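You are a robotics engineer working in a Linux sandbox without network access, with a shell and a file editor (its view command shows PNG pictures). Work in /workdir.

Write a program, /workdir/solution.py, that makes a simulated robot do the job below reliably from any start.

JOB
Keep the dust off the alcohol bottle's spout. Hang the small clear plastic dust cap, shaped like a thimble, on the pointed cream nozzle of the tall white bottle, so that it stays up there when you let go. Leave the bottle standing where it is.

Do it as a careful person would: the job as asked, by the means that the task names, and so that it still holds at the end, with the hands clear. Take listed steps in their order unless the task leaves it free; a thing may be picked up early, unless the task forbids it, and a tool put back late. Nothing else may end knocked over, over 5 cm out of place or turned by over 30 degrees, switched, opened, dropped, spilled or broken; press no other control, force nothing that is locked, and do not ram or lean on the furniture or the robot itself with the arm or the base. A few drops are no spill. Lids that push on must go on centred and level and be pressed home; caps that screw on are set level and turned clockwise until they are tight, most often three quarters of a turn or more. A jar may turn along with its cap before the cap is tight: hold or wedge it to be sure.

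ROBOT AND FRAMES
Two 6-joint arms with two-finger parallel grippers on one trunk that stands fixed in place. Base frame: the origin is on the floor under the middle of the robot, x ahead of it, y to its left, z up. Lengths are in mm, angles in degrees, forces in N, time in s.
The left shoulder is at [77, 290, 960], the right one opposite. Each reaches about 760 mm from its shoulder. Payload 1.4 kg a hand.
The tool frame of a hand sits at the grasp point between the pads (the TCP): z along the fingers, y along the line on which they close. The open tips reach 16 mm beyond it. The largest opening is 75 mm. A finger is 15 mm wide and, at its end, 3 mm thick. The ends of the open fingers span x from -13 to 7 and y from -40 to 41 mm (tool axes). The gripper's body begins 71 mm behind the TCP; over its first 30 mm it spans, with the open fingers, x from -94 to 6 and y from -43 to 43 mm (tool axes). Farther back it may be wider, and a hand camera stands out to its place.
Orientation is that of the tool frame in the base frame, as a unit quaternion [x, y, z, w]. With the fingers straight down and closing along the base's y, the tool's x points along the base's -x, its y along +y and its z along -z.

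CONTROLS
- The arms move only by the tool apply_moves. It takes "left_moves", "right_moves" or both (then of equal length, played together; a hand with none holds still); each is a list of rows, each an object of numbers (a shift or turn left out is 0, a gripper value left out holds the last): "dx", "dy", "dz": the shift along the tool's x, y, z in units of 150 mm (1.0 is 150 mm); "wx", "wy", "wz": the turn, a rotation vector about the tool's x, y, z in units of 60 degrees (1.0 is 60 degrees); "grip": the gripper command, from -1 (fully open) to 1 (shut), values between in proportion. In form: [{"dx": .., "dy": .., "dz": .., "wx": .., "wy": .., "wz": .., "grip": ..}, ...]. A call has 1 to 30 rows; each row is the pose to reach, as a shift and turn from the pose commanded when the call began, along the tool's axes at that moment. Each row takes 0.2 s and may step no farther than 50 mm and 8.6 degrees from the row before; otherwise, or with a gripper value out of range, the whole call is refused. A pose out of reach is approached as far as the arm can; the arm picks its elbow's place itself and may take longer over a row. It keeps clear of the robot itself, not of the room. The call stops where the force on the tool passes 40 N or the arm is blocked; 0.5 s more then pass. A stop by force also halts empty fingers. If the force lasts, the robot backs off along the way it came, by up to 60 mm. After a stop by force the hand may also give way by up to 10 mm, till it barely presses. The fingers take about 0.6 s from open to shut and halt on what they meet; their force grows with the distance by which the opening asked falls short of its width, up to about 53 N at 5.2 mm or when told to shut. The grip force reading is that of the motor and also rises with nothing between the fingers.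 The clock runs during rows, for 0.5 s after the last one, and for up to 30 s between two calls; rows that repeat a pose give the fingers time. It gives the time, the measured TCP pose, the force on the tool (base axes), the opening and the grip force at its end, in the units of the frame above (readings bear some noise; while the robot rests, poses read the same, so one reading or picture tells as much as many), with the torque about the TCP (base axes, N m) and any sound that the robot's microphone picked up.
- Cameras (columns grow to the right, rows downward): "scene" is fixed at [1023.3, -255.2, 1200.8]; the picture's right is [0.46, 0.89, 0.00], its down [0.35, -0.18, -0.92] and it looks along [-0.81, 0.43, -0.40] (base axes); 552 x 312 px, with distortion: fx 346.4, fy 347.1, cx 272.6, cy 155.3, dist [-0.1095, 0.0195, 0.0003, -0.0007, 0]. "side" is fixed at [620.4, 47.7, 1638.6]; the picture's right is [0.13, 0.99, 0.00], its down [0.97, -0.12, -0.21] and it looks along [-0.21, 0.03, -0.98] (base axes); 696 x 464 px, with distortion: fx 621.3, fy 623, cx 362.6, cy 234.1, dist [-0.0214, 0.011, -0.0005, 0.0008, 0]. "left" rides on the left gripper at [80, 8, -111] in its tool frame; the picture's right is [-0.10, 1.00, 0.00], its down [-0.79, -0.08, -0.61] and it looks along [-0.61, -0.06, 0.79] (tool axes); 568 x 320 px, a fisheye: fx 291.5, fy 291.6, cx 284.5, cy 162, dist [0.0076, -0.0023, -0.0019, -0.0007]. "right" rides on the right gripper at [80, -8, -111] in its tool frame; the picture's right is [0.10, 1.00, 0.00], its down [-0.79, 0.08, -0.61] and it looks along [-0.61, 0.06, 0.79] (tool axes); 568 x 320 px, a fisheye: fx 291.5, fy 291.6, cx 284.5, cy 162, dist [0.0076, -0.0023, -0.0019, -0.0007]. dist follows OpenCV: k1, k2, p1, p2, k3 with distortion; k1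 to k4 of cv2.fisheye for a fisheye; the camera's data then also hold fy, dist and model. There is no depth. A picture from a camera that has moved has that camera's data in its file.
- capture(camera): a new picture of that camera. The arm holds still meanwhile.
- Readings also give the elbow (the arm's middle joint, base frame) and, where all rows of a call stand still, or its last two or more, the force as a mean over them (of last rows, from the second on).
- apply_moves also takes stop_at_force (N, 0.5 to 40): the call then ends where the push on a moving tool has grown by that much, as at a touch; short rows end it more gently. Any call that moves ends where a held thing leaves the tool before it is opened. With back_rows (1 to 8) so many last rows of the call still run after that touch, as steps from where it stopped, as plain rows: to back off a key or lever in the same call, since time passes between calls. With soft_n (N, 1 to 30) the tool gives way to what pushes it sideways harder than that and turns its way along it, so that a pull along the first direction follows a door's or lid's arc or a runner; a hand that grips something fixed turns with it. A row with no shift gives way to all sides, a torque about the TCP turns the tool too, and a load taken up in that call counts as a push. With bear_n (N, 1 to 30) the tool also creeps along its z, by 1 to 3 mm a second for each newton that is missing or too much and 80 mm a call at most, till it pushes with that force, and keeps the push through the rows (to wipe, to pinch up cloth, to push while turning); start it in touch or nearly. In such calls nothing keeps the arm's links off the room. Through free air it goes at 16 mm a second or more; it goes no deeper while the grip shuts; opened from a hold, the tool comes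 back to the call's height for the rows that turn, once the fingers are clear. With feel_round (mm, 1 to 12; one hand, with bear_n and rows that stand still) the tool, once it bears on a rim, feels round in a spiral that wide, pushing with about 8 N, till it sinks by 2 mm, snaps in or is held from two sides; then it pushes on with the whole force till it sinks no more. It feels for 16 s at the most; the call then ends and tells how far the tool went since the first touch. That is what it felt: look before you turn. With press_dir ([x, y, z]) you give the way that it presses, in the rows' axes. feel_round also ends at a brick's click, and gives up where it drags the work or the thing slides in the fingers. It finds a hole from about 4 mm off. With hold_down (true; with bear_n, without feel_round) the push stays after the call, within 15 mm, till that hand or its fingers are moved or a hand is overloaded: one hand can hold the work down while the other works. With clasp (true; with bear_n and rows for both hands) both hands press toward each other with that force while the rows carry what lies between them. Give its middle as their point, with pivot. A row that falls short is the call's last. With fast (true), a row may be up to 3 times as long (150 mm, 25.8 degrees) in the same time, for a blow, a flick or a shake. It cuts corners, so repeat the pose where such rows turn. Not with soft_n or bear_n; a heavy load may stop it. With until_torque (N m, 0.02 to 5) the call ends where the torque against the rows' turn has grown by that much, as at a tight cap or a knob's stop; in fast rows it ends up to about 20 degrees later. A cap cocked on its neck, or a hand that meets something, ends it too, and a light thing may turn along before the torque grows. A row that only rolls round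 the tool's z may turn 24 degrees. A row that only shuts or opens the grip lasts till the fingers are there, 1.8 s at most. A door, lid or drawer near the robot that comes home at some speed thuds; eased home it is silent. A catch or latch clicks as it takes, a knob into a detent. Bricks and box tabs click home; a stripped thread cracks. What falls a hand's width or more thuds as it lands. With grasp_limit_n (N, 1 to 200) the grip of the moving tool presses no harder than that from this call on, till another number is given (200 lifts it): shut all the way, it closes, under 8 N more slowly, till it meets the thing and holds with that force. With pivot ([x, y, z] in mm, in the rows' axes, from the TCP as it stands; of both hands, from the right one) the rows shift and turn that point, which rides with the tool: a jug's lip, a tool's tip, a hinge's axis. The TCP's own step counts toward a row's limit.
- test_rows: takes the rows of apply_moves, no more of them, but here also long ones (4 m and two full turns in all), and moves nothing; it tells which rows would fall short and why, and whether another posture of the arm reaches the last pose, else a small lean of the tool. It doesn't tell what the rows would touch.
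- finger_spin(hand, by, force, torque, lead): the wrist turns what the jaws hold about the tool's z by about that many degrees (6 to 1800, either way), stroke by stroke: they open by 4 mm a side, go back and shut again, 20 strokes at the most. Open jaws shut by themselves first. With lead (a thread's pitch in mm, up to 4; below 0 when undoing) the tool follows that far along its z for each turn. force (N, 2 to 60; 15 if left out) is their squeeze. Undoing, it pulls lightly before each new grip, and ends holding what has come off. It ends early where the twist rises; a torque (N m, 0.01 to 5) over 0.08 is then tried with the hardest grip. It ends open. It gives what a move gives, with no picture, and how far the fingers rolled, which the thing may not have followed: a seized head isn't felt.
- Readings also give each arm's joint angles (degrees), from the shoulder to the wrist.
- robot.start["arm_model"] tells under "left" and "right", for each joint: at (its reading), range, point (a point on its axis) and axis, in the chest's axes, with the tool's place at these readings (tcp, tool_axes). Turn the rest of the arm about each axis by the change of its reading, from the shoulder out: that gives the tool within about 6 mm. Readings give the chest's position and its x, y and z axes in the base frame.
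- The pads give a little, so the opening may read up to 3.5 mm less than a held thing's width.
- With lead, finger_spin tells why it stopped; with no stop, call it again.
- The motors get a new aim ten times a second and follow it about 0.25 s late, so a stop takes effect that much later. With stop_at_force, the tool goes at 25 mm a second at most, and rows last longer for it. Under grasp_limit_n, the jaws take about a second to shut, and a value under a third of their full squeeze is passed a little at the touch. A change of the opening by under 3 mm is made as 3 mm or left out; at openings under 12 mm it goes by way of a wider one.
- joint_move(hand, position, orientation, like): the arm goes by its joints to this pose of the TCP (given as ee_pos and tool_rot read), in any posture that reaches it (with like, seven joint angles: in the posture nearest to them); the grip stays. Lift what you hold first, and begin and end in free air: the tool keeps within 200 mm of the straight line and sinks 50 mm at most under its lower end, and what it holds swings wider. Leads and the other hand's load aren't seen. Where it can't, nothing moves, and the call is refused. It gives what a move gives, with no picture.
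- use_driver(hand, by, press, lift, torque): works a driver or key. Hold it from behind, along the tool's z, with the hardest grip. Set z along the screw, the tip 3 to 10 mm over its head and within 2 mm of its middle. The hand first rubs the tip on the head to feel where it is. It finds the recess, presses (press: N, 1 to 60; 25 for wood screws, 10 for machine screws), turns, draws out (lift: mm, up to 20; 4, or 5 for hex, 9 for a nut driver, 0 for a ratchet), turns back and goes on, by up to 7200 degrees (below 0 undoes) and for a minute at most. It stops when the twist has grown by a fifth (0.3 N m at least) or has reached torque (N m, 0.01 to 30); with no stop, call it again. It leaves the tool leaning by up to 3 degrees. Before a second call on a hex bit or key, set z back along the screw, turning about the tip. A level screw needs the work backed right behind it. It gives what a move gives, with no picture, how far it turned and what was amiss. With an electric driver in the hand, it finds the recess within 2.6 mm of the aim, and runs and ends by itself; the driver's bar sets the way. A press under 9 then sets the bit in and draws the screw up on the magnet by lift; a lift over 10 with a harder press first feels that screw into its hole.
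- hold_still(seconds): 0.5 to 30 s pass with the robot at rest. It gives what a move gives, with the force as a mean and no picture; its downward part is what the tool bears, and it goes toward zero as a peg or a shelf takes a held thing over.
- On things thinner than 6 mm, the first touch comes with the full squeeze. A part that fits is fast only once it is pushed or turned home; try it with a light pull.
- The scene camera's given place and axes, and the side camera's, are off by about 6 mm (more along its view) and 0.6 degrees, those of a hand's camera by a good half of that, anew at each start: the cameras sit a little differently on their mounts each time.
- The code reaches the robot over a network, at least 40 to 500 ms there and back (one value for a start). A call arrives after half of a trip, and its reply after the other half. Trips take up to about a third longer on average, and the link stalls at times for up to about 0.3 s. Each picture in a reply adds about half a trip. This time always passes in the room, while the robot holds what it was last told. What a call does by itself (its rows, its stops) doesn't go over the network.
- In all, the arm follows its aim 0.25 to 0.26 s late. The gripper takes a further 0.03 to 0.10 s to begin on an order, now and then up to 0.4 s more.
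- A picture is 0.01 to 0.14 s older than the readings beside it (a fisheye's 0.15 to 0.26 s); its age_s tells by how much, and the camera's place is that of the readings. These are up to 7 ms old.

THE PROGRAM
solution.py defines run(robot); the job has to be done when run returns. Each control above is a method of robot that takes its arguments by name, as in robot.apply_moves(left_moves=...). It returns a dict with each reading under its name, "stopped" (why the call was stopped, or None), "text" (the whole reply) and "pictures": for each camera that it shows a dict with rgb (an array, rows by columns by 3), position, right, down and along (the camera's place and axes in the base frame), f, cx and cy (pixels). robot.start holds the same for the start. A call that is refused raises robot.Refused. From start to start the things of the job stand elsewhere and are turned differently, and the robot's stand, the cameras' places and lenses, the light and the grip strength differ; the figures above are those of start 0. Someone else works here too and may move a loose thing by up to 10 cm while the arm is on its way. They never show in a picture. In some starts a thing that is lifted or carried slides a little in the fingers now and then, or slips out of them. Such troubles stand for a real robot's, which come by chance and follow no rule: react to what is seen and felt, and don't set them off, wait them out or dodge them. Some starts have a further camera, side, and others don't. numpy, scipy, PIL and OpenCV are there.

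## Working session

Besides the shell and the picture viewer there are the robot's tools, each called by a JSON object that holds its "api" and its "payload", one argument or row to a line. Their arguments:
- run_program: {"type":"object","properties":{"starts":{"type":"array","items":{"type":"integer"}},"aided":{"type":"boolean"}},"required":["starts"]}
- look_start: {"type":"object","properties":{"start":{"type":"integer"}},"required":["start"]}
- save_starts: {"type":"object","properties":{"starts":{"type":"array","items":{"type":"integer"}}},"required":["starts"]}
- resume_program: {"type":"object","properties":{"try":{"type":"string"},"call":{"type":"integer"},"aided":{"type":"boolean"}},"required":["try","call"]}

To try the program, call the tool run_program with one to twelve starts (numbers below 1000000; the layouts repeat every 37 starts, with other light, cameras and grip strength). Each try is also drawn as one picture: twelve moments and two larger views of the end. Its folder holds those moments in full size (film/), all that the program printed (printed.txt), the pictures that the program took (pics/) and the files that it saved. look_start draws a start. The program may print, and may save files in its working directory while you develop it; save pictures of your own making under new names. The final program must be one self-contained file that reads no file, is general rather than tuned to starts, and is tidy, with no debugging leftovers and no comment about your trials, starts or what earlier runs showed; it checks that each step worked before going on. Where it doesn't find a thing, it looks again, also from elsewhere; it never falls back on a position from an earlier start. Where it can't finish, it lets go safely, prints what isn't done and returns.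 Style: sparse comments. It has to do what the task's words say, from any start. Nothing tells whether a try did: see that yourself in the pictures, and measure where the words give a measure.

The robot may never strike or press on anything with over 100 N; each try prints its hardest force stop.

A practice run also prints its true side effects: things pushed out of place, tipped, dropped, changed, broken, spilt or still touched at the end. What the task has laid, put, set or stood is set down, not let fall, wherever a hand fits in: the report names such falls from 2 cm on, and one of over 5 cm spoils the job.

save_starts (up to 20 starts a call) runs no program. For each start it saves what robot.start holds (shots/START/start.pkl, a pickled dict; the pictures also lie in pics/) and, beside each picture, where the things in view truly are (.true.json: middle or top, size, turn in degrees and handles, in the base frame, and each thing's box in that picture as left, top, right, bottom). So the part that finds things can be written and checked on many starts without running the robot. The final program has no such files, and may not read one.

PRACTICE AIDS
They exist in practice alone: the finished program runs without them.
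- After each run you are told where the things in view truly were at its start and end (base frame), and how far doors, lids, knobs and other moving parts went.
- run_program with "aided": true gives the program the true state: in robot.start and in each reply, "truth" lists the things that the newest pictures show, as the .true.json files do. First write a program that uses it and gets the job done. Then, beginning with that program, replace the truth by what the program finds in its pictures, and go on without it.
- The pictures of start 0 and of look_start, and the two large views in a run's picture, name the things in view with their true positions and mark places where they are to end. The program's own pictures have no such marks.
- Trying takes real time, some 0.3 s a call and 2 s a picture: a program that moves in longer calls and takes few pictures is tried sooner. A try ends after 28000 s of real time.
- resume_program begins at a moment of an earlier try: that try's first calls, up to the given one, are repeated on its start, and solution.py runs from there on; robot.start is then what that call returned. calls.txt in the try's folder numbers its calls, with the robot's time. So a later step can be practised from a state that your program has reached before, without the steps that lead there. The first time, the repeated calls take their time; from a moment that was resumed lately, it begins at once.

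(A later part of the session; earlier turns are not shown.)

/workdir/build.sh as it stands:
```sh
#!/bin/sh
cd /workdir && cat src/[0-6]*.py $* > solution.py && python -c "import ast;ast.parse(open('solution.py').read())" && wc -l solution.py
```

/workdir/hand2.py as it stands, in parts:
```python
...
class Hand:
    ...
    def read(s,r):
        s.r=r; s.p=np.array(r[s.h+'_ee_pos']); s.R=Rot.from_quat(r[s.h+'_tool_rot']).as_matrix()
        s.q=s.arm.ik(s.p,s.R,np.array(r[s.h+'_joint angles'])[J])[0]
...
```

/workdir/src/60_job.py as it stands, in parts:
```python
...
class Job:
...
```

```bash
cd /workdir; cat src/50_plan.py src/60_job.py
```

```text
# ---------------------------------------------------------------- planning

Plan = namedtuple("Plan", "merit hand p R")
NOZZLE_LENGTH, LEAD_IN = 26.0, 52.0
DROOP = 12 * UP  # the hand hangs about this much lower than it reads
GRASP = np.array([0.0, 0.0, 8.0])
CAMERA = np.array([80.0, 0.0, -111.0])
KNUCKLES = np.array([-80.0, 0.0, -62.0])
HAND_BALLS = np.array([[0, 0, 8, 18], [-44, 0, -100, 55], [-44, 0, -160, 45], [-44, 0, -220, 55],
                       [80, 0, -115, 22], [40, 0, -150, 14]]
                      + [[x, side * y, z, r] for side in (-1, 1) for x, y, z, r in
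                         ((-3, 24, 8, 8), (-14, 32, -22, 14), (-30, 36, -50, 20), (-70, 34, -66, 22),
                          (-8, 30, -82, 21))], float)
TIGHT = 0.02  # options with no more merit than this are a last resort
LAY, STAND, HANG = 0, 2, 4


def hand_gap(p, R, bench):
    balls = p[..., None, :] + HAND_BALLS[:, :3] @ np.swapaxes(R, -1, -2)
    return (bench.bottle_gap(balls) - HAND_BALLS[:, 3]).min(-1)


def reach(hand, p, R):
    """Below 0 where the arm cannot take a pose, 1 where it does so with room to spare."""
    return np.minimum((hand.arm.joints(p + DROOP, R)[1] - 2) / 14, 1)


def lead_in(p, R, height):
    """The place this high on the slanting way down to p."""
    return p + height * (UP - R[..., 2] * [1, 1, 0])


def ease(hand, p, R, bench):
    """Like reach, for a pose at the bench and the way down to it, with the room left for hand and camera."""
    camera = p + R @ CAMERA
    room = np.where(camera[..., 2] < BENCH + 70, (bench.open_around(camera) - 15) / 30, 1)
    for place in (p, lead_in(p, R, LEAD_IN)):
        gap = hand_gap(place, R, bench)
        room = np.minimum.reduce([room, reach(hand, place, R), np.maximum((gap - 18) / 40, TIGHT * (gap - 6) / 12)])
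    return room


def best_plan(hand, merit, p, R):
    k = np.unravel_index(np.argmax(merit), merit.shape)
    return Plan(merit[k], hand, np.broadcast_to(p, merit.shape + (3,))[k], np.broadcast_to(R, merit.shape + (3, 3))[k])


def worth(room, cost):
    """Merit of an option: between 0 and 1 where there is room for it, else negative."""
    return np.where(room > 0, room * np.exp(-cost), room - 10)


def grasp_place(cap, R):
    """The TCP for a grasp: a little above the cap's middle and, along the pads, toward its closed end."""
    lengthwise = np.sum(cap.axis * R[..., 1], -1, keepdims=True) * R[..., 1]
    return cap.origin + (2 + 2 * abs(cap.axis[..., 2:])) * UP - 4 * (cap.axis - lengthwise) * [1, 1, 0] - R @ GRASP


def plan_look(hand, target, bench):
    turns, tilts, distances = np.meshgrid(np.arange(-45, 46, 15), np.arange(12, 50, 6), [220, 260, 310])
    headings = heading_of(target - hand.arm.base) + turns
    R, ray = attitude(headings, tilts), attitude(headings, tilts + 20)[..., 2]
    p = target - distances[..., None] * ray - R @ CAMERA
    sight = np.min([bench.bottle_gap(target - d * ray) for d in (40, 80, 120, 160)], 0) / 25
    below = np.minimum(bench.open_around(p), bench.open_around(p + R @ CAMERA))
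    room = np.minimum.reduce([reach(hand, p, R), (hand_gap(p, R, bench) - 20) / 40, np.maximum(sight, 0.1),
                              np.maximum(below - 10, p[..., 2] - BENCH - 115) / 20])
    return best_plan(hand, worth(room, tilts / 60 + abs(turns) / 150 + (distances - 220) / 150), p, R)


def plan_hang(hand, centre, upright, bench):
    turns, tilts = np.meshgrid(np.arange(-30, 31, 10), np.arange(38, 66, 2))
    R = attitude(heading_of(bench.bottle - hand.arm.base) + turns, tilts)
    p = bench.bottle + (NOZZLE_LENGTH + CAP_LENGTH / 2 + 10) * UP - R @ centre
    skew = abs(tilts - upright)
    room = np.where(skew < 12, reach(hand, p, R), -1)
    return best_plan(hand, worth(room, (skew / 9) ** 2 + abs(turns) / 100 + abs(tilts - 45) / 40), p, R)


def plan_set_down(hand, hands, centre, axis, tilt, bench):
    """A free spot for the held cap, from which it is easy to pick up for the next step."""
    spots = FLOOR_PLAN[::3, ::3][bench.bare_width[::3, ::3] > 25][:, None]
    if not len(spots):
        return Plan(-np.inf, hand, None, None)
    R = attitude(np.arange(-180, 180, 7.5), tilt)
    axes = R @ axis
    stands = axes[0, 2] < -0.7
    cap = Pose(spots + (CAP_LENGTH / 2 if stands else CAP_RADIUS) * UP, -UP if stands else axes, 0)
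    p = cap.origin - R @ centre
    room = np.minimum(ease(hand, p, R, bench), (bench.bare_around(spots) - 20) / 60)
    if tilt < 0:
        room = np.minimum(room, (bench.bare_around(p + R @ KNUCKLES) - 10) / 50)
    onward = -np.inf
    for other in hands:
        R_next = attitude(heading_of(spots - other.arm.base if stands else axes), 46)
        if stands:
            then = max(plan_hang(other, GRASP, t, bench).merit for t in (45, 54))
        else:
            then = plan_set_down(other, hands, GRASP, level(0.0) @ attitude(0, 46), -38, bench).merit
        onward = np.maximum(onward, np.minimum(ease(other, grasp_place(cap, R_next), R_next, bench), 2 * then))
    cost = np.linalg.norm(p - hand.p, axis=-1) / 1500
    if stands:
        return best_plan(hand, worth(np.minimum(room, onward), cost), p, R)
    # A cap that cannot be stood up next is at least turned toward the good way: its mouth away from the robot.
    return best_plan(hand, worth(room, cost - np.log(np.maximum(onward, 0.05 * np.exp(2 * axes[:, 0] - 2)))), p, R)


def plan_put(hand, hands, centre, axis, bench):
    """What to do with the held cap: hang it, or else stand it up, or else lay it down a better way round."""
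    if abs(axis[1]) > 0.7:
        return LAY, plan_set_down(hand, hands, centre, axis, 42, bench)
    upright = np.degrees(np.arctan2(axis[0], axis[2]))
    plan = plan_hang(hand, centre, upright, bench)
    if plan.merit > 0:
        return HANG, plan
    if -56 < upright < 62:
        plan = plan_set_down(hand, hands, centre, axis, np.clip(upright, -38, 52), bench)
        if plan.merit > 0:
            return STAND, plan
    tilts = np.clip(wrap(upright + np.array([-90, 90])), -28, 48)
    tilt = tilts[np.argmin(np.abs((attitude(0, tilts) @ axis)[:, 2]))]
    return LAY, plan_set_down(hand, hands, centre, axis, tilt, bench)


def plan_pick(hand, hands, cap, bench):
    """The grasp that leaves the least to do: by the cap's sides, or by its ends if it lies crosswise."""
    if abs(cap.axis[2]) > 0.7:
        turns = np.arange(-60, 61, 10.0)
        options = [(heading_of(cap.origin - hand.arm.base) + turns, tilt, abs(turns) / 100) for tilt in (45, 49, 53, 38)]
    else:
        options = [(np.array([heading_of(cap.axis) + way]), tilt, way % 180 / 200)
                   for way in (0, 180, 90, 270) for tilt in (46, 42, 38, 25, 10)]
    plans = []
    for headings, tilt, cost in options:
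        R = attitude(headings, tilt)
        p = grasp_place(cap, R)
        plan = best_plan(hand, worth(ease(hand, p, R, bench), cost + abs(tilt - 45) / 40), p, R)
        if plan.merit > 0:
            step, put = plan_put(hand, hands, (cap.origin - plan.p) @ plan.R, cap.axis @ plan.R, bench)
            merit = np.sqrt(plan.merit * put.merit) + step * (plan.merit > TIGHT) if put.merit > 0 else -1
            plan = plan._replace(merit=merit)
        plans.append(plan)
    return max(plans, key=lambda plan: plan.merit)


# ---------------------------------------------------------------- the job

class Job:
    def __init__(self, robot):
        self.robot = robot
        self.hands = [Hand(robot, side) for side in ("right", "left")]
        self.hand = self.hands[0]
        self.cameras = [name for name in ("side", "scene") if name in robot.start["pictures"]]
        self.bench = Bench()
        self.cap = None  # the cap's pose on the bench
        self.held = None  # the cap's pose in the tool frame
        self.way_back = None  # the plan that returns the held cap to where it was taken
        self.bare_cone = None  # the tint of the uncovered nozzle; set while the cap may be on it
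        self.rejected = []
        self.misses = 0

    def view(self, camera=None):
        camera = camera or self.hand.side
        return View(self.robot.capture(camera=camera)["pictures"][camera])

    # ---- getting about

    def route(self, hand, goal):
        """Straight on where the way is short and clear of bottle and bench, else over the top."""
        def lowest(p, R):
            return (p[2] + HAND_BALLS[:, :3] @ R[2] - HAND_BALLS[:, 3]).min()

        def gap(p, R):
            return np.inf if self.bench.bottle is None else hand_gap(p - DROOP, R, self.bench)

        up, over = hand.raised(*hand.aim, COLLAR + 90), hand.raised(*goal, COLLAR + 90)
        room = min(45, gap(*hand.aim) - 3, gap(*goal) - 3)
        floor = min(BENCH + 70, lowest(*hand.aim) - 5, lowest(*goal) - 5)
        near = np.linalg.norm((goal[0] - hand.aim[0])[:2]) < 130
        for stops in [[], [over], [up]] * int(near) + [[up, over]]:
            stops = [hand.aim, *stops, goal]
            path = [pose for a, b in zip(stops, stops[1:]) for pose in hand.arc(a, b)]
            if all(gap(*pose) >= room and lowest(*pose) >= floor for pose in path):
                break
        return path

    def park(self, hand):
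        outward = np.sign(hand.arm.base[1]) * 15.0
        p = hand.arm.base + 250 * level(outward) + (BENCH + 280) * UP
        if np.linalg.norm(hand.aim[0] - p) > 20:
            hand.play(self.route(hand, (p, attitude(outward, 10))))

    def travel(self, hand, p, R):
        for other in self.hands:
            if other is not hand:
                self.park(other)
        self.hand = hand
        hand.play(self.route(hand, (p + hand.sag, R)), None if self.held else OPENING)

    def approach(self, hand, p, R):
        self.travel(hand, p, R)
        if self.watch_bottle():
            raise Trouble("the bottle has been moved")

    # ---- looking for things

    def surveys(self):
        """Views of the whole bench from the hands."""
        for hand, heading in zip(self.hands * 2, (35.0, -20.0, 5.0, -45.0)):
            if hand is self.hand or not self.held:
                self.travel(hand, hand.arm.base + 300 * level(heading) + (BENCH + 250) * UP, attitude(heading, 30))
                yield self.view()

    def watch_bottle(self):
        """Whether a fixed camera shows the bottle in a new place; an arm may well hide it from them."""
        for name in self.cameras:
            place = bottle_in(self.view(name), 0.75)
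            if place is not None:
                moved = np.linalg.norm(place - self.bench.bottle) > 35
                self.bench.bottle = place if moved else (place + self.bench.bottle) / 2
                return moved
        return False

    def find_bottle(self):
        views = []
        for view in chain(map(self.view, self.cameras), self.surveys()):
            views.append(view)
            place = bottle_in(view, 0.75)
            if place is not None:
                self.bench.bottle = place
                return
        places = [place for place in (bottle_in(view, 0.5) for view in views) if place is not None]
        for a, b in combinations(places, 2):
            if np.linalg.norm(a - b) < 35:
                self.bench.bottle = (a + b) / 2
                return
        raise Trouble("the bottle is not to be seen")

    def inspect(self, place):
        """Look at a place from close by; keeps the cap's pose if it is thereabouts."""
        plans = [plan_look(hand, place, self.bench) for hand in self.hands]
        again = any(np.linalg.norm(place - old) < 40 for old in self.rejected)
        plan = max(plans, key=lambda plan: plan.merit + 0.4 * ((plan.hand is self.hand) != again))
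        if plan.merit > 0:
            self.travel(plan.hand, plan.p, plan.R)
            view = self.view()
            self.bench.survey(view)
            cap = cap_near(view, place, 160)
            if cap:
                self.cap, self.bare_cone = resting(cap), None
                return True
        self.rejected.append(place)
        return False

    def try_sightings(self, views, count):
        sightings = []
        for view in views:
            self.bench.survey(view)
            sightings += [resting(pose, view) for pose in caps_in(view)]
        sightings = [pose._replace(score=pose.score - 0.25 * sum(
            np.linalg.norm(pose.origin - old) < 40 for old in self.rejected)) for pose in sightings]
        for _ in range(count):
            best = max(sightings, key=score_of, default=None)
            if best is None or best.score < 0.8:
                break
            if self.inspect(best.origin):
                return True
            sightings = [pose for pose in sightings if np.linalg.norm(pose.origin - best.origin) > 50]
        return False

    def find_cap(self):
        for hand in self.hands:
            if hand.p[0] > 400:
                self.park(hand)
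        if not (self.try_sightings(map(self.view, self.cameras), 2) or self.try_sightings(self.surveys(), 3)):
            raise Trouble("the cap is not to be seen")

    # ---- handling the cap

    def track(self, cap):
        pose = CAP.fit(self.view(), cap.origin, cap.axis, [5, 5, 1.5], 4)
        if pose.score < 0.55:
            raise Trouble("lost sight of the cap")
        return pose

    def pick(self):
        """Take the cap, unless it turns out to lie otherwise than thought."""
        known, self.cap = self.cap, None
        self.bench.add(np.linalg.norm(FLOOR_PLAN - known.origin, axis=-1) < 42)
        plans = [plan_pick(hand, self.hands, known, self.bench) for hand in self.hands]
        merit, hand, p, R = max(plans, key=lambda plan: plan.merit + 0.1 * (plan.hand is self.hand))
        if merit < 0:
            for view in self.surveys():
                self.bench.survey(view)
            raise Trouble("the cap is out of reach")
        self.approach(hand, lead_in(p, R, LEAD_IN), R)
        cap = cap_near(self.view(), known.origin, 120, known.axis)
        if not cap:
            raise Trouble("the cap is not where it was")
        if cap.axis @ known.axis < 0.94 or np.linalg.norm(resting(cap).origin - known.origin) > 30:
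            self.cap = resting(cap)
            return
        for height in (22, 0, 0):
            aligned = turn(np.clip(np.degrees(np.cross(known.axis, cap.axis)), -12, 12) * 0.8) @ R
            if hand.arm.joints(grasp_place(cap, aligned), aligned)[1] < 4:
                aligned = R
            hand.settle(lead_in(grasp_place(cap, aligned), aligned, height), aligned)
            cap = self.track(cap)
            miss = np.linalg.norm(grasp_place(cap, hand.R) - hand.p)
            if miss < 3.5:
                break
        if miss > 9:
            raise Trouble("the fingers do not get round the cap")
        axis = cap.axis @ hand.R
        axis = unit(axis * ([0, 1, 0] if abs(axis[1]) > 0.7 else [1, 0, 1]))
        self.held = Pose((cap.origin - hand.p) @ hand.R * [1, 0, 1], axis, 0)
        self.way_back = Plan(0, hand, hand.p, hand.R)
        hand.grip(0, 6, grasp_limit_n=12)
        self.check_grip()
        hand.move(lead_in(hand.p, hand.R, LEAD_IN))
        self.check_grip()

    def holds(self):
        width = CAP_LENGTH if self.held and abs(self.held.axis[1]) > 0.7 else 2 * CAP_RADIUS
        return abs(self.hand.width + 1 - width) < 5

    def check_grip(self):
        if not self.holds():
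            raise Trouble("the cap is not in the hand")

    def see_held(self, view):
        """Follow the held cap as it slides; its distance and tilt show badly, so they change only on strong evidence."""
        self.check_grip()
        hand = self.hand
        origin, axis = hand.p + hand.R @ self.held.origin, hand.R @ self.held.axis
        fits = [(CAP.fit(view, origin, axis, shift, lean), doubt) for shift, lean, doubt in
                (([2, 1, 0.01], 0.01, 0), ([1.5, 6, 0.01], 0.01, 0.06), ([1.5, 7, 2], 12, 0.27))]
        pose = max(fits, key=lambda fit: fit[0].score - fit[1])[0]
        if pose.score > 0.5:
            self.held = Pose((pose.origin - hand.p) @ hand.R, pose.axis @ hand.R, pose.score)

    def let_go(self, away):
        """Ease off the push, but not so far that the cap lifts, and open the jaws."""
        hand = self.hand
        hand.move(np.r_[hand.p[:2], max(hand.p[2] - 10, hand.aim[0][2] - hand.sag[2])], step=3)
        self.held = None
        hand.grip(OPENING)
        hand.move(hand.p + away, step=12)

    def set_down(self, plan):
        """Lower the cap until the bench stops the hand, and leave it there."""
        hand = self.hand
        self.approach(hand, plan.p + 65 * UP, plan.R)
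        hand.settle(plan.p + 30 * UP, plan.R)
        self.check_grip()
        hand.move(plan.p + 4 * UP, step=4)
        for depth in (4, 12, 20):
            before = hand.p[2]
            hand.move(plan.p - depth * UP, step=4)
            if before - hand.p[2] < 3:
                break
        self.cap = resting(Pose(hand.p + hand.R @ self.held.origin, hand.R @ self.held.axis, 0))
        self.let_go(45 * UP - 25 * hand.R[:, 2])

    def face_nozzle(self, hand, R, mouth):
        """Stand off the nozzle, where the held cap does not hide it, and find it in the hand's camera."""
        back = unit(-R[:, 2] * [1, 1, 0])
        for aside in (26, -26):
            self.approach(hand, self.bench.bottle + 70 * back + 66 * UP + aside * R[:, 1] - R @ mouth, R)
            view = self.view()
            pose = max((NOZZLE.fit(view, self.bench.bottle + DROOP, UP, shift, 4)
                        for shift in ([9, 9, 14], [22, 12, 30])), key=score_of)
            if pose.score > 0.63:
                self.bench.bottle = np.r_[pose.origin[:2], COLLAR]
                return view, pose
        self.find_bottle()
        raise Trouble("the nozzle is not where it was")

    def hang(self, R):
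        hand = self.hand
        back = unit(-R[:, 2] * [1, 1, 0])

        def mouth():
            return self.held.origin + CAP_LENGTH / 2 * self.held.axis

        def measure():
            """The nozzle, its tint, and the offset of the cap's mouth from its axis and above the collar."""
            view = self.view()
            self.see_held(view)
            pose = NOZZLE.fit(view, nozzle.origin, nozzle.axis, [4, 4, 5], 4)
            if pose.score < 0.58:
                raise Trouble("lost sight of the nozzle")
            if (R @ self.held.axis)[2] > -0.92:
                raise Trouble("the cap has turned in the fingers")
            offset = hand.p + hand.R @ mouth() - pose.origin
            return pose, cone_tint(view, pose), offset - (offset @ up) * up, offset @ up

        view, nozzle = self.face_nozzle(hand, R, mouth())
        self.see_held(view)
        up = unit(UP + nozzle.axis)
        bias = back * (0, 5, -5)[self.misses]
        hand.settle(nozzle.origin + (NOZZLE_LENGTH + 16) * up + 20 * back - R @ mouth(), R)
        nozzle, self.bare_cone, aside, height = measure()
        for _ in range(4):
            hand.settle(nozzle.origin + (NOZZLE_LENGTH + 9) * up + bias - R @ mouth(), R)
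            nozzle, shade, aside, height = measure()
            if np.linalg.norm(aside - bias) < 2.8:
                break
        else:
            raise Trouble("the cap does not come to rest over the nozzle")
        for _ in range(5):
            before = height
            hand.move(hand.aim[0] - hand.sag - np.clip(height + 1, 8, 21) * up, step=3)
            nozzle, shade, aside, height = measure()
            if height < 5 or before - height < 3 or np.linalg.norm(aside - bias) > 8:
                break
        # A nozzle inside the cap is seen through one wall; one before it through none, one behind it through two.
        if height > 11 or np.linalg.norm(aside - bias) > 8 or not 0.055 < shade - self.bare_cone < 0.175:
            self.misses += 1
            raise Trouble("the cap did not go onto the nozzle")
        self.let_go(45 * back + 14 * UP)

    def is_hung(self):
        plan = max((plan_hang(hand, GRASP, 45, self.bench) for hand in self.hands),
                   key=lambda plan: plan.merit + (plan.hand is self.hand))
        view, nozzle = self.face_nozzle(plan.hand, plan.R, GRASP - 22 * (UP @ plan.R))
        return cone_tint(view, nozzle) - self.bare_cone + max(flank_tint(view, nozzle), 0) > 0.07

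    def put(self):
        self.see_held(self.view())
        step, plan = plan_put(self.hand, self.hands, self.held.origin, self.held.axis, self.bench)
        if plan.merit < 0 or self.misses > 2:
            self.misses = 0
            self.set_down(self.way_back)
        elif step == HANG:
            self.hang(plan.R)
        else:
            self.set_down(plan)

    def step(self):
        """Take the job one step further; tells whether it is done."""
        if self.bench.bottle is None:
            self.find_bottle()
        elif self.held:
            self.put()
        elif self.cap:
            self.watch_bottle()
            self.pick()
        elif self.bare_cone is not None and self.is_hung():
            return True
        else:
            self.find_cap()
        return False

    def recover(self):
        hand = self.hand
        if not self.holds():
            self.held = None
        if not self.held:
            hand.grip(OPENING)
        if hand.p[2] < COLLAR + 85:
            hand.move(hand.raised(hand.p + 50 * UP, hand.aim[1], 0)[0], step=10)

    def withdraw(self):
        if self.held:
            self.set_down(self.way_back)
        for hand in self.hands:
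            self.park(hand)


def run(robot):
    job = Job(robot)
    done, setbacks = False, 0
    for _ in range(40):
        try:
            done = job.step()
        except Trouble as trouble:
            print(f"Setback: {trouble}.")
            setbacks += 1
            with suppress(Trouble):
                job.recover()
        if done or setbacks > 9:
            break
    for _ in range(3):
        try:
            job.withdraw()
            break
        except Trouble as trouble:
            print(f"Setback while withdrawing: {trouble}.")
            with suppress(Trouble):
                job.recover()
    print("The cap hangs on the nozzle." if done else "Not done: the cap does not hang on the nozzle.")
```

```bash
cd /workdir; cat src/90_dev.py src/95_moved.py src/96_mode.py; ls runs/020_start430 runs/020_start430/pics | head -40; cat runs/020_start430/trace.txt | cut -c1-220 | head -120
```

```text
# ---- development wrapper
import pickle, traceback, time
np.set_printoptions(precision=1, suppress=True, linewidth=200)
LOG = []; OUT = None; STACK = []; TRUTH = {}; CLOCK = [0]
def say(*a): print('%5.0f' % CLOCK[0], '  ' * len(STACK), *a, file=OUT, flush=True)
def fmt(x):
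    if isinstance(x, Pose): return f'Pose({x.origin} {x.axis.round(2).tolist()} {x.score:.2f})'
    if isinstance(x, Plan): return f'Plan({x.merit:.2f} {x.hand.side} {x.p} h{wrap(heading_of(x.R[:,1])-90):.0f} t{np.degrees(np.arctan2(-x.R[2,0],-x.R[2,2])):.0f})' if x.R is not None else 'noplan'
    if isinstance(x, (list, tuple)): return ' '.join(fmt(y) for y in x[:3])
    if isinstance(x, View): return 'view'
    return str(x)
def spy(owner, name, quiet=False):
    f = owner[name] if isinstance(owner, dict) else getattr(owner, name)
    def g(*a, **k):
        if not quiet: say(name, fmt([x for x in a if isinstance(x, (Plan,))])); 
        STACK.append(name)
        try: r = f(*a, **k)
        except Trouble as e:
            if not getattr(e, 'told', 0): say('TROUBLE', e); e.told = 1
            raise
        finally: STACK.pop()
        if r is not None:
            say(name, '=', fmt(r))
            if LOG and name in ('track', 'see_held', 'see_nozzle', 'caps_in', 'face_nozzle', 'is_hung'):
                LOG[-1]['fits'].append((name, [tuple(x) for x in (r if isinstance(r, list) else [r] if isinstance(r, Pose) else r[1:] if isinstance(r, tuple) else [])]))
        return r
    owner.__setitem__(name, g) if isinstance(owner, dict) else setattr(owner, name, g)
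for n in ('find_cap', 'inspect', 'pick', 'set_down', 'hang', 'is_hung', 'recover'): spy(Job, n)
_sh = Job.see_held
def see_held(s, v):
    _sh(s, v); h = s.hand; return Pose(h.p + h.R @ s.held.origin, h.R @ s.held.axis, s.held.score)
Job.see_held = see_held
_ct = cone_tint
def cone_tint(v, n):
    r = _ct(v, n); say('see_nozzle =', fmt(n), 'tint %.3f flank %.3f' % (r, flank_tint(v, n))); LOG[-1]['fits'].append(('see_nozzle', [tuple(n)])); return r
for n in ('track', 'see_held', 'face_nozzle'): spy(Job, n, True)
for n in ('caps_in', 'bottle_in', 'cap_near'): spy(globals(), n, True)
class Tap:
    def __init__(s, r): s.r = r; s.last = r.start
    def __getattr__(s, k): return getattr(s.r, k)
    def apply_moves(s, **k):
        r = s.r.apply_moves(**k); s.last = r; CLOCK[0] = r.get('time_s', 0)
        odd = [l for l in r['text'].split('\n') if any(w in l for w in ('short', 'sound', 'thud', 'left the', 'stopped', 'heard', 'click'))]
        if odd: say('!!', ' | '.join(odd)[:300])
        return r
    def capture(s, camera):
        r = s.r.capture(camera=camera); T = {t['name']: t for t in r.get('truth') or []}
        c, b = T.get('clear dust cap'), T.get('alcohol bottle cap')
        pose = {k: v for k, v in s.last.items() if k.startswith(camera + '_')}
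        say(f'[{len(LOG)} {camera}]', pose.get(camera + '_ee_pos', ''), pose.get(camera + '_width', ''), *(['T cap', c and (c['centre'], c['tilt'], c['yaw']), 'bot', b and b['centre']] if T else []))
        LOG.append(dict(cam=camera, pic=r['pictures'][camera], cap=c, bot=b, stack=list(STACK), pose=pose, fits=[]))
        return r
run_plain = run
HOOK = [None]
def run(robot):
    global OUT
    OUT = open('trace.txt', 'w')
    try: (HOOK[0] or run_plain)(Tap(robot))
    except Exception: traceback.print_exc(file=OUT); print('CRASH', traceback.format_exc()[-100:])
    pickle.dump(LOG, open('log.pkl', 'wb'))


# ---- experiment: beliefs go stale, as if things had been moved; or the cap is stood mouth up
def moved_trial(robot):
    job = Job(robot); rng = np.random.default_rng(int(robot.start['left_ee_pos'][0] * 10) + int(robot.start['pictures']['scene']['rgb'].sum()))
    G = globals(); near = G['cap_near']
    if MODE == 'moved':
        while not job.cap: job.step()
        job.cap = job.cap._replace(origin=job.cap.origin + level(rng.uniform(100, 300)) * rng.uniform(60, 100)); say('FAKE cap', job.cap.origin)
        face = Job.face_nozzle; watch = Job.watch_bottle
        def faked(s, *a):
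            Job.face_nozzle = face
            s.bench.bottle = s.bench.bottle + level(rng.uniform(60, 300)) * rng.uniform(30, 100); say('FAKE bottle', s.bench.bottle)
            Job.watch_bottle = lambda s: False
            try: return face(s, *a)
            finally: Job.watch_bottle = watch
        Job.face_nozzle = faked
        job.cameras = ['scene']
    else:
        while not job.held: job.step()
        B, hand = job.bench, job.hand
        cells = FLOOR_PLAN[(B.bare_width > 60) & (FLOOR_PLAN[..., 0] < hand.p[0] + 20)]
        for k in range(6000):
            spot = cells[rng.integers(len(cells))]; R = attitude(-85, 46); p = spot + 10.6 * UP - R @ job.held.origin
            if ease(hand, p, R, B) > 0.3 and ease(hand, p, attitude(95, 46), B) > 0.3: break
        job.set_down(Plan(1, hand, p, R)); job.cap = job.cap._replace(axis=-job.cap.axis)
        def flipped(*a):
            c = near(*a); return c and c._replace(axis=c.axis * np.sign(c.axis[1]))
        G['cap_near'] = flipped
        for _ in range(3):
            if not job.held: job.step()
        G['cap_near'] = near
        job.step(); say('STOOD')
    G['Job'] = lambda robot: job
    run_plain(robot)
HOOK[0] = moved_trial
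MODE = 'moved'
runs/020_start430:
calls.txt
film
film.png
log.pkl
pics
printed.txt
solution.py
trace.txt

runs/020_start430/pics:
000_left.json
000_left.png
000_right.json
000_right.png
000_scene.json
000_scene.png
000_side.json
000_side.png
001_side.json
001_side.png
002_side.json
002_side.png
003_scene.json
003_scene.png
007_right.json
007_right.png
008_scene.json
008_scene.png
010_scene.json
010_scene.png
011_right.json
011_right.png
012_scene.json
012_scene.png
014_scene.json
014_scene.png
015_right.json
015_right.png
021_right.json
    0  [0 side]   T cap ([587.0, -120.0, 761.0], 89, -90.0) bot [650.0, 55.0, 868.0]
    0  bottle_in = [648.8  55.6 862. ]
    0  find_cap 
    0    [1 side]   T cap ([587.0, -120.0, 761.0], 89, -90.0) bot [650.0, 55.0, 868.0]
    0    caps_in = Pose([ 575.7 -110.9  781.6] [0.99, 0.02, 0.14] 1.72) Pose([543.7 151.6 758.5] [-0.04, 1.0, -0.04] 1.03) Pose([810.1 136.3 764.7] [0.02, 1.0, 0.0] 0.86)
    0    [2 scene]   T cap ([587.0, -120.0, 761.0], 89, -90.0) bot [650.0, 55.0, 868.0]
    0    caps_in = Pose([ 608.6 -114.2  785.1] [1.0, 0.02, 0.08] 1.54) Pose([519.3 147.5 758.8] [-0.07, 1.0, 0.04] 0.76) Pose([588.7 246.7 761.8] [-0.14, -0.99, -0.01] 0.75)
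    0    inspect 
   16      [3 right] [559.9, -125.2, 860.3] 47.9 T cap ([587.0, -120.0, 761.0], 89, -90.0) bot [650.0, 55.0, 868.0]
   16        caps_in = Pose([ 577.2 -124.3  776. ] [1.0, -0.01, 0.07] 1.54) Pose([ 766.6 -101.7  728.8] [-0.23, 0.97, -0.1] 0.72) Pose([ 638.7 -123.6  795.4] [-0.21, 0.98, -0.03] 0.67)
   16      cap_near = Pose([ 577.2 -124.3  776. ] [1.0, -0.01, 0.07] 1.54)
   16    inspect = True
   16  FAKE cap [ 580.4 -215.5  760.6]
   16  [4 scene]   T cap ([587.0, -120.0, 761.0], 89, -90.0) bot [650.0, 55.0, 868.0]
   16  bottle_in = [647.9  50.  862. ]
   16  pick 
   23    [5 scene]   T cap ([587.0, -120.0, 761.0], 89, -90.0) bot [650.0, 55.0, 868.0]
   23    bottle_in = [647.6  49.9 862. ]
   23    [6 right] [531.2, -212.6, 814.3] 47.9 T cap ([587.0, -120.0, 761.0], 89, -90.0) bot [650.0, 55.0, 868.0]
   23      caps_in = Pose([ 570.8 -126.3  772.2] [1.0, -0.02, 0.07] 1.53) Pose([603.6 -97.  751.7] [0.8, 0.57, -0.22] 1.52) Pose([643.1 -99.5 753.7] [0.86, 0.41, -0.29] 0.88)
   23    cap_near = Pose([ 570.8 -126.3  772.2] [1.0, -0.02, 0.07] 1.53)
   23  [7 scene]   T cap ([587.0, -120.0, 761.0], 89, -90.0) bot [650.0, 55.0, 868.0]
   23  bottle_in = [647.2  49.8 862. ]
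   23  pick 
   31    [8 scene]   T cap ([587.0, -120.0, 761.0], 89, -90.0) bot [650.0, 55.0, 868.0]
   31    bottle_in = [647.4  49.9 862. ]
   31    [9 right] [524.3, -127.0, 823.5] 47.9 T cap ([587.0, -120.0, 761.0], 89, -90.0) bot [650.0, 55.0, 868.0]
   31      caps_in = Pose([ 571.1 -117.6  769.7] [1.0, -0.01, 0.06] 1.32) Pose([ 613.9 -115.6  761.2] [0.94, 0.11, -0.33] 1.00) Pose([ 570.4 -103.1  756.1] [-0.88, 0.46, 0.1] 0.61)
   31    cap_near = Pose([ 571.1 -117.6  769.7] [1.0, -0.01, 0.06] 1.32)
   45      [10 right] [544.3, -117.4, 799.3] 47.9 T cap ([587.0, -120.0, 761.0], 89, -90.0) bot [650.0, 55.0, 868.0]
   45    track = Pose([ 571.5 -118.8  768.5] [1.0, 0.0, 0.09] 0.92)
   49      [11 right] [561.2, -118.3, 775.8] 47.9 T cap ([587.0, -120.0, 761.0], 89, -90.0) bot [650.0, 55.0, 868.0]
   49    track = Pose([ 571.5 -119.5  767.3] [1.0, -0.0, 0.08] 0.83)
   54  [12 right] [525.7, -117.2, 826.3] 20.1 T cap ([553.0, -122.0, 811.0], 89, -87.0) bot [650.0, 55.0, 868.0]
   54  see_held = Pose([ 536.1 -120.   817.3] [1.0, 0.0, 0.08] 0.63)
   54  set_down Plan(0.96 right [ 542.8 -138.6  777.7] h-90 t-38)
   61    [13 scene]   T cap ([547.0, -131.0, 819.0], 173, -176.0) bot [650.0, 55.0, 868.0]
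   61    bottle_in = [647.4  49.9 862. ]
   75  [14 scene]   T cap ([550.0, -133.0, 767.0], 180, -177.0) bot [650.0, 55.0, 868.0]
   75  bottle_in = [647.4  49.9 862. ]
   75  pick 
   87    [15 scene]   T cap ([550.0, -133.0, 767.0], 180, -177.0) bot [650.0, 55.0, 868.0]
   87    bottle_in = [647.1  49.8 862. ]
   87    [16 left] [514.5, -100.5, 838.2] 47.9 T cap ([550.0, -133.0, 767.0], 180, -177.0) bot [650.0, 55.0, 868.0]
   87      caps_in = Pose([ 557.7 -123.1  762.2] [0.0, 0.06, -1.0] 1.68) Pose([ 536.9 -102.5  757.9] [0.69, -0.72, -0.05] 0.60) Pose([ 576.2 -136.7  773.6] [0.84, -0.54, 0.12] 0.57)
   87    cap_near = Pose([ 557.7 -123.1  762.2] [0.0, 0.06, -1.0] 1.68)
   98      [17 left] [541.8, -109.5, 793.3] 47.9 T cap ([550.0, -133.0, 767.0], 180, -177.0) bot [650.0, 55.0, 868.0]
   98    track = Pose([ 559.4 -125.2  762.9] [-0.0, 0.05, -1.0] 0.98)
  105      [18 left] [555.8, -122.5, 774.3] 47.9 T cap ([550.0, -133.0, 767.0], 180, -177.0) bot [650.0, 55.0, 868.0]
  105    track = Pose([ 560.5 -128.6  762.6] [-0.0, 0.06, -1.0] 0.97)
  110  [19 left] [527.7, -98.1, 819.9] 20.4 T cap ([526.0, -106.0, 813.0], 179, -176.0) bot [650.0, 55.0, 868.0]
  110  see_held = Pose([ 535.5 -100.6  808.1] [-0.02, 0.05, -1.0] 0.85)
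  110  hang 
  110    FAKE bottle [592.7 125.8 862. ]
  115      [20 scene]   T cap ([530.0, 168.0, 948.0], 177, -157.0) bot [650.0, 55.0, 868.0]
  115      bottle_in = [647.8  50.  862. ]
  115      TROUBLE the bottle has been moved
  115  recover 
  115  [21 left] [528.7, 175.2, 950.8] 20.4 T cap ([530.0, 168.0, 948.0], 177, -157.0) bot [650.0, 55.0, 868.0]
  115  see_held = Pose([537.2 174.6 939.6] [-0.01, 0.0, -1.0] 0.74)
  115  hang 
  115    FAKE bottle [650.8  94.1 862. ]
  118      [22 scene]   T cap ([590.0, 143.0, 957.0], 176, -157.0) bot [650.0, 55.0, 868.0]
  118      bottle_in = [647.4  49.9 862. ]
  118      TROUBLE the bottle has been moved
  118  recover 
  118  [23 left] [587.8, 148.0, 959.4] 20.4 T cap ([590.0, 143.0, 957.0], 176, -157.0) bot [650.0, 55.0, 868.0]
  118  see_held = Pose([596.6 147.4 948.5] [0.01, -0.0, -1.0] 0.82)
  118  hang 
  118    FAKE bottle [628.9  -4.1 862. ]
  121      [24 scene]   T cap ([567.0, 42.0, 956.0], 176, -157.0) bot [650.0, 55.0, 868.0]
  121      bottle_in = [647.6  50.  862. ]
  121      TROUBLE the bottle has been moved
  121  recover 
  121  [25 left] [566.1, 49.2, 959.5] 20.4 T cap ([567.0, 42.0, 956.0], 176, -157.0) bot [650.0, 55.0, 868.0]
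  121  see_held = Pose([574.8  48.6 948.1] [0.01, -0.01, -1.0] 0.76)
  121  hang 
  121    FAKE bottle [638.6   9.  862. ]
  123      [26 scene]   T cap ([576.0, 51.0, 956.0], 176, -157.0) bot [650.0, 55.0, 868.0]
  123      bottle_in = [648.2  50.2 862. ]
  123      TROUBLE the bottle has been moved
  123  recover 
  123  [27 left] [575.2, 59.5, 959.9] 20.4 T cap ([576.0, 51.0, 956.0], 176, -157.0) bot [650.0, 55.0, 868.0]
  123  see_held = Pose([584.2  59.3 949.1] [0.01, -0.01, -1.0] 0.79)
  123  hang 
  123    FAKE bottle [618.   44.9 862. ]
  126      [28 scene]   T cap ([555.0, 87.0, 946.0], 177, -157.0) bot [650.0, 55.0, 868.0]
  126      bottle_in = [647.1  49.8 862. ]
  126      [29 left] [554.5, 95.4, 950.3] 20.4 T cap ([555.0, 87.0, 946.0], 177, -157.0) bot [650.0, 55.0, 868.0]
  126    face_nozzle = view Pose([653.9  66.7 852.4] [0.07, -0.07, 1.0] 0.75)
  126    see_held = Pose([563.2  95.5 938.5] [-0.01, 0.0, -1.0] 0.79)
  139    [30 left] [628.3, 72.7, 924.7] 20.4 T cap ([629.0, 66.0, 921.0], 176, -157.0) bot [650.0, 55.0, 868.0]
  139    see_held = Pose([637.   72.2 913.4] [0.01, -0.01, -1.0] 0.83)
  139    see_nozzle = Pose([656.2  63.8 855.4] [0.06, -0.06, 1.0] 0.81) tint -0.039 flank 0.043
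  143    [31 left] [648.0, 63.6, 918.7] 20.4 T cap ([649.0, 58.0, 914.0], 177, -157.0) bot [650.0, 55.0, 868.0]
  143    see_held = Pose([656.8  63.3 907.7] [0.0, -0.0, -1.0] 0.82)
  143    see_nozzle = Pose([658.2  62.9 856.8] [0.03, -0.06, 1.0] 0.80) tint -0.061 flank 0.036
  153    [32 left] [650.7, 61.5, 920.1] 20.4 T cap ([651.0, 55.0, 915.0], 176, -157.0) bot [650.0, 55.0, 868.0]
  153    see_held = Pose([659.5  61.1 908.8] [0.01, -0.01, -1.0] 0.83)
  153    see_nozzle = Pose([658.   64.  857.5] [0.04, -0.06, 1.0] 0.76) tint -0.047 flank 0.012
  156    [33 left] [647.7, 62.1, 899.2] 20.4 T cap ([648.0, 56.0, 894.0], 177, -157.0) bot [650.0, 55.0, 868.0]
  156    see_held = Pose([656.7  62.3 888. ] [0.0, -0.0, -1.0] 0.60)
  156    see_nozzle = Pose([657.9  63.  855.8] [0.05, -0.06, 1.0] 0.78) tint 0.054 flank 0.137
  158    [34 left] [648.3, 63.3, 887.8] 20.4 T cap ([649.0, 55.0, 884.0], 176, -157.0) bot [650.0, 55.0, 868.0]
  158    see_held = Pose([657.1  62.6 876.9] [0.01, -0.0, -1.0] 0.57)
  158    see_nozzle = Pose([657.6  63.3 855.8] [0.08, -0.09, 0.99] 0.81) tint 0.064 flank -0.076
  163  is_hung 
  163    FAKE bottle [608.3  81.1 862. ]
  165      [35 scene]   T cap ([650.0, 55.0, 879.0], 180, -157.0) bot [650.0, 55.0, 868.0]
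  165      bottle_in = [646.   49.5 862. ]
  165      TROUBLE the bottle has been moved
  165  recover 
  167  is_hung 
  167    FAKE bottle [599.  114.2 862. ]
  168      [36 scene]   T cap ([650.0, 55.0, 879.0], 180, -157.0) bot [650.0, 55.0, 868.0]
  168      bottle_in = [646.3  49.5 862. ]
  168      TROUBLE the bottle has been moved
  168  recover 
  171  is_hung 
  171    FAKE bottle [584.2  56.3 862. ]
```

```bash
cd /workdir; python - <<'E'
s=open('src/95_moved.py').read()
s=s.replace("face = Job.face_nozzle; watch = Job.watch_bottle","J = Job; face = Job.face_nozzle; watch = Job.watch_bottle")
s=s.replace("            Job.face_nozzle = face\n","            J.face_nozzle = face\n").replace("            Job.watch_bottle = lambda s: False","            J.watch_bottle = lambda s: False").replace("finally: Job.watch_bottle = watch","finally: J.watch_bottle = watch")
open('src/95_moved.py','w').write(s)
E
./build.sh src/90_dev.py src/95_moved.py src/96_mode.py; grep -n "TROUBLE\|FAKE\|bottle_in\|face_nozzle" runs/020_start431/trace.txt | cut -c1-160 | head -70
```

```text
1102 solution.py
2:    0  bottle_in = [619.2 101.6 862. ]
13:   15  FAKE cap [ 619.  -149.   760.6]
15:   15  bottle_in = [607.8 104.3 862. ]
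18:   20    bottle_in = [606.9 105.5 862. ]
23:   20  bottle_in = [607.1 105.1 862. ]
39:   67    bottle_in = [607.3 104.9 862. ]
41:   87  bottle_in = [607.3 104.9 862. ]
56:  125    FAKE bottle [638.6  42.1 862. ]
64:  141      bottle_in = [587.9 122.8 862. ]
65:  141      TROUBLE the nozzle is not where it was
70:  141    FAKE bottle [551.2 191.1 862. ]
78:  156      bottle_in = [587.9 123.9 862. ]
79:  156      TROUBLE the nozzle is not where it was
84:  156    FAKE bottle [600.  191.6 862. ]
92:  172      bottle_in = [588.8 123.1 862. ]
93:  172      TROUBLE the nozzle is not where it was
98:  172    FAKE bottle [502.3 144.7 862. ]
106:  186      bottle_in = [587.4 123.3 862. ]
107:  186      TROUBLE the nozzle is not where it was
112:  186    FAKE bottle [560.1 185.  862. ]
120:  201      bottle_in = [607.3 105.  862. ]
121:  201      TROUBLE the bottle is not to be seen
126:  201    FAKE bottle [554.5 232.1 862. ]
134:  218      bottle_in = [591.  122.5 862. ]
135:  218      TROUBLE the nozzle is not where it was
140:  218    FAKE bottle [563.8  66.2 862. ]
143:  223    face_nozzle = view Pose([615.1 113.2 848. ] [0.09, 0.02, 1.0] 0.81)
158:  243    FAKE bottle [583.8  71.4 862. ]
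163:  247    face_nozzle = view Pose([612.6 110.7 849.3] [0.05, 0.02, 1.0] 0.84)
```

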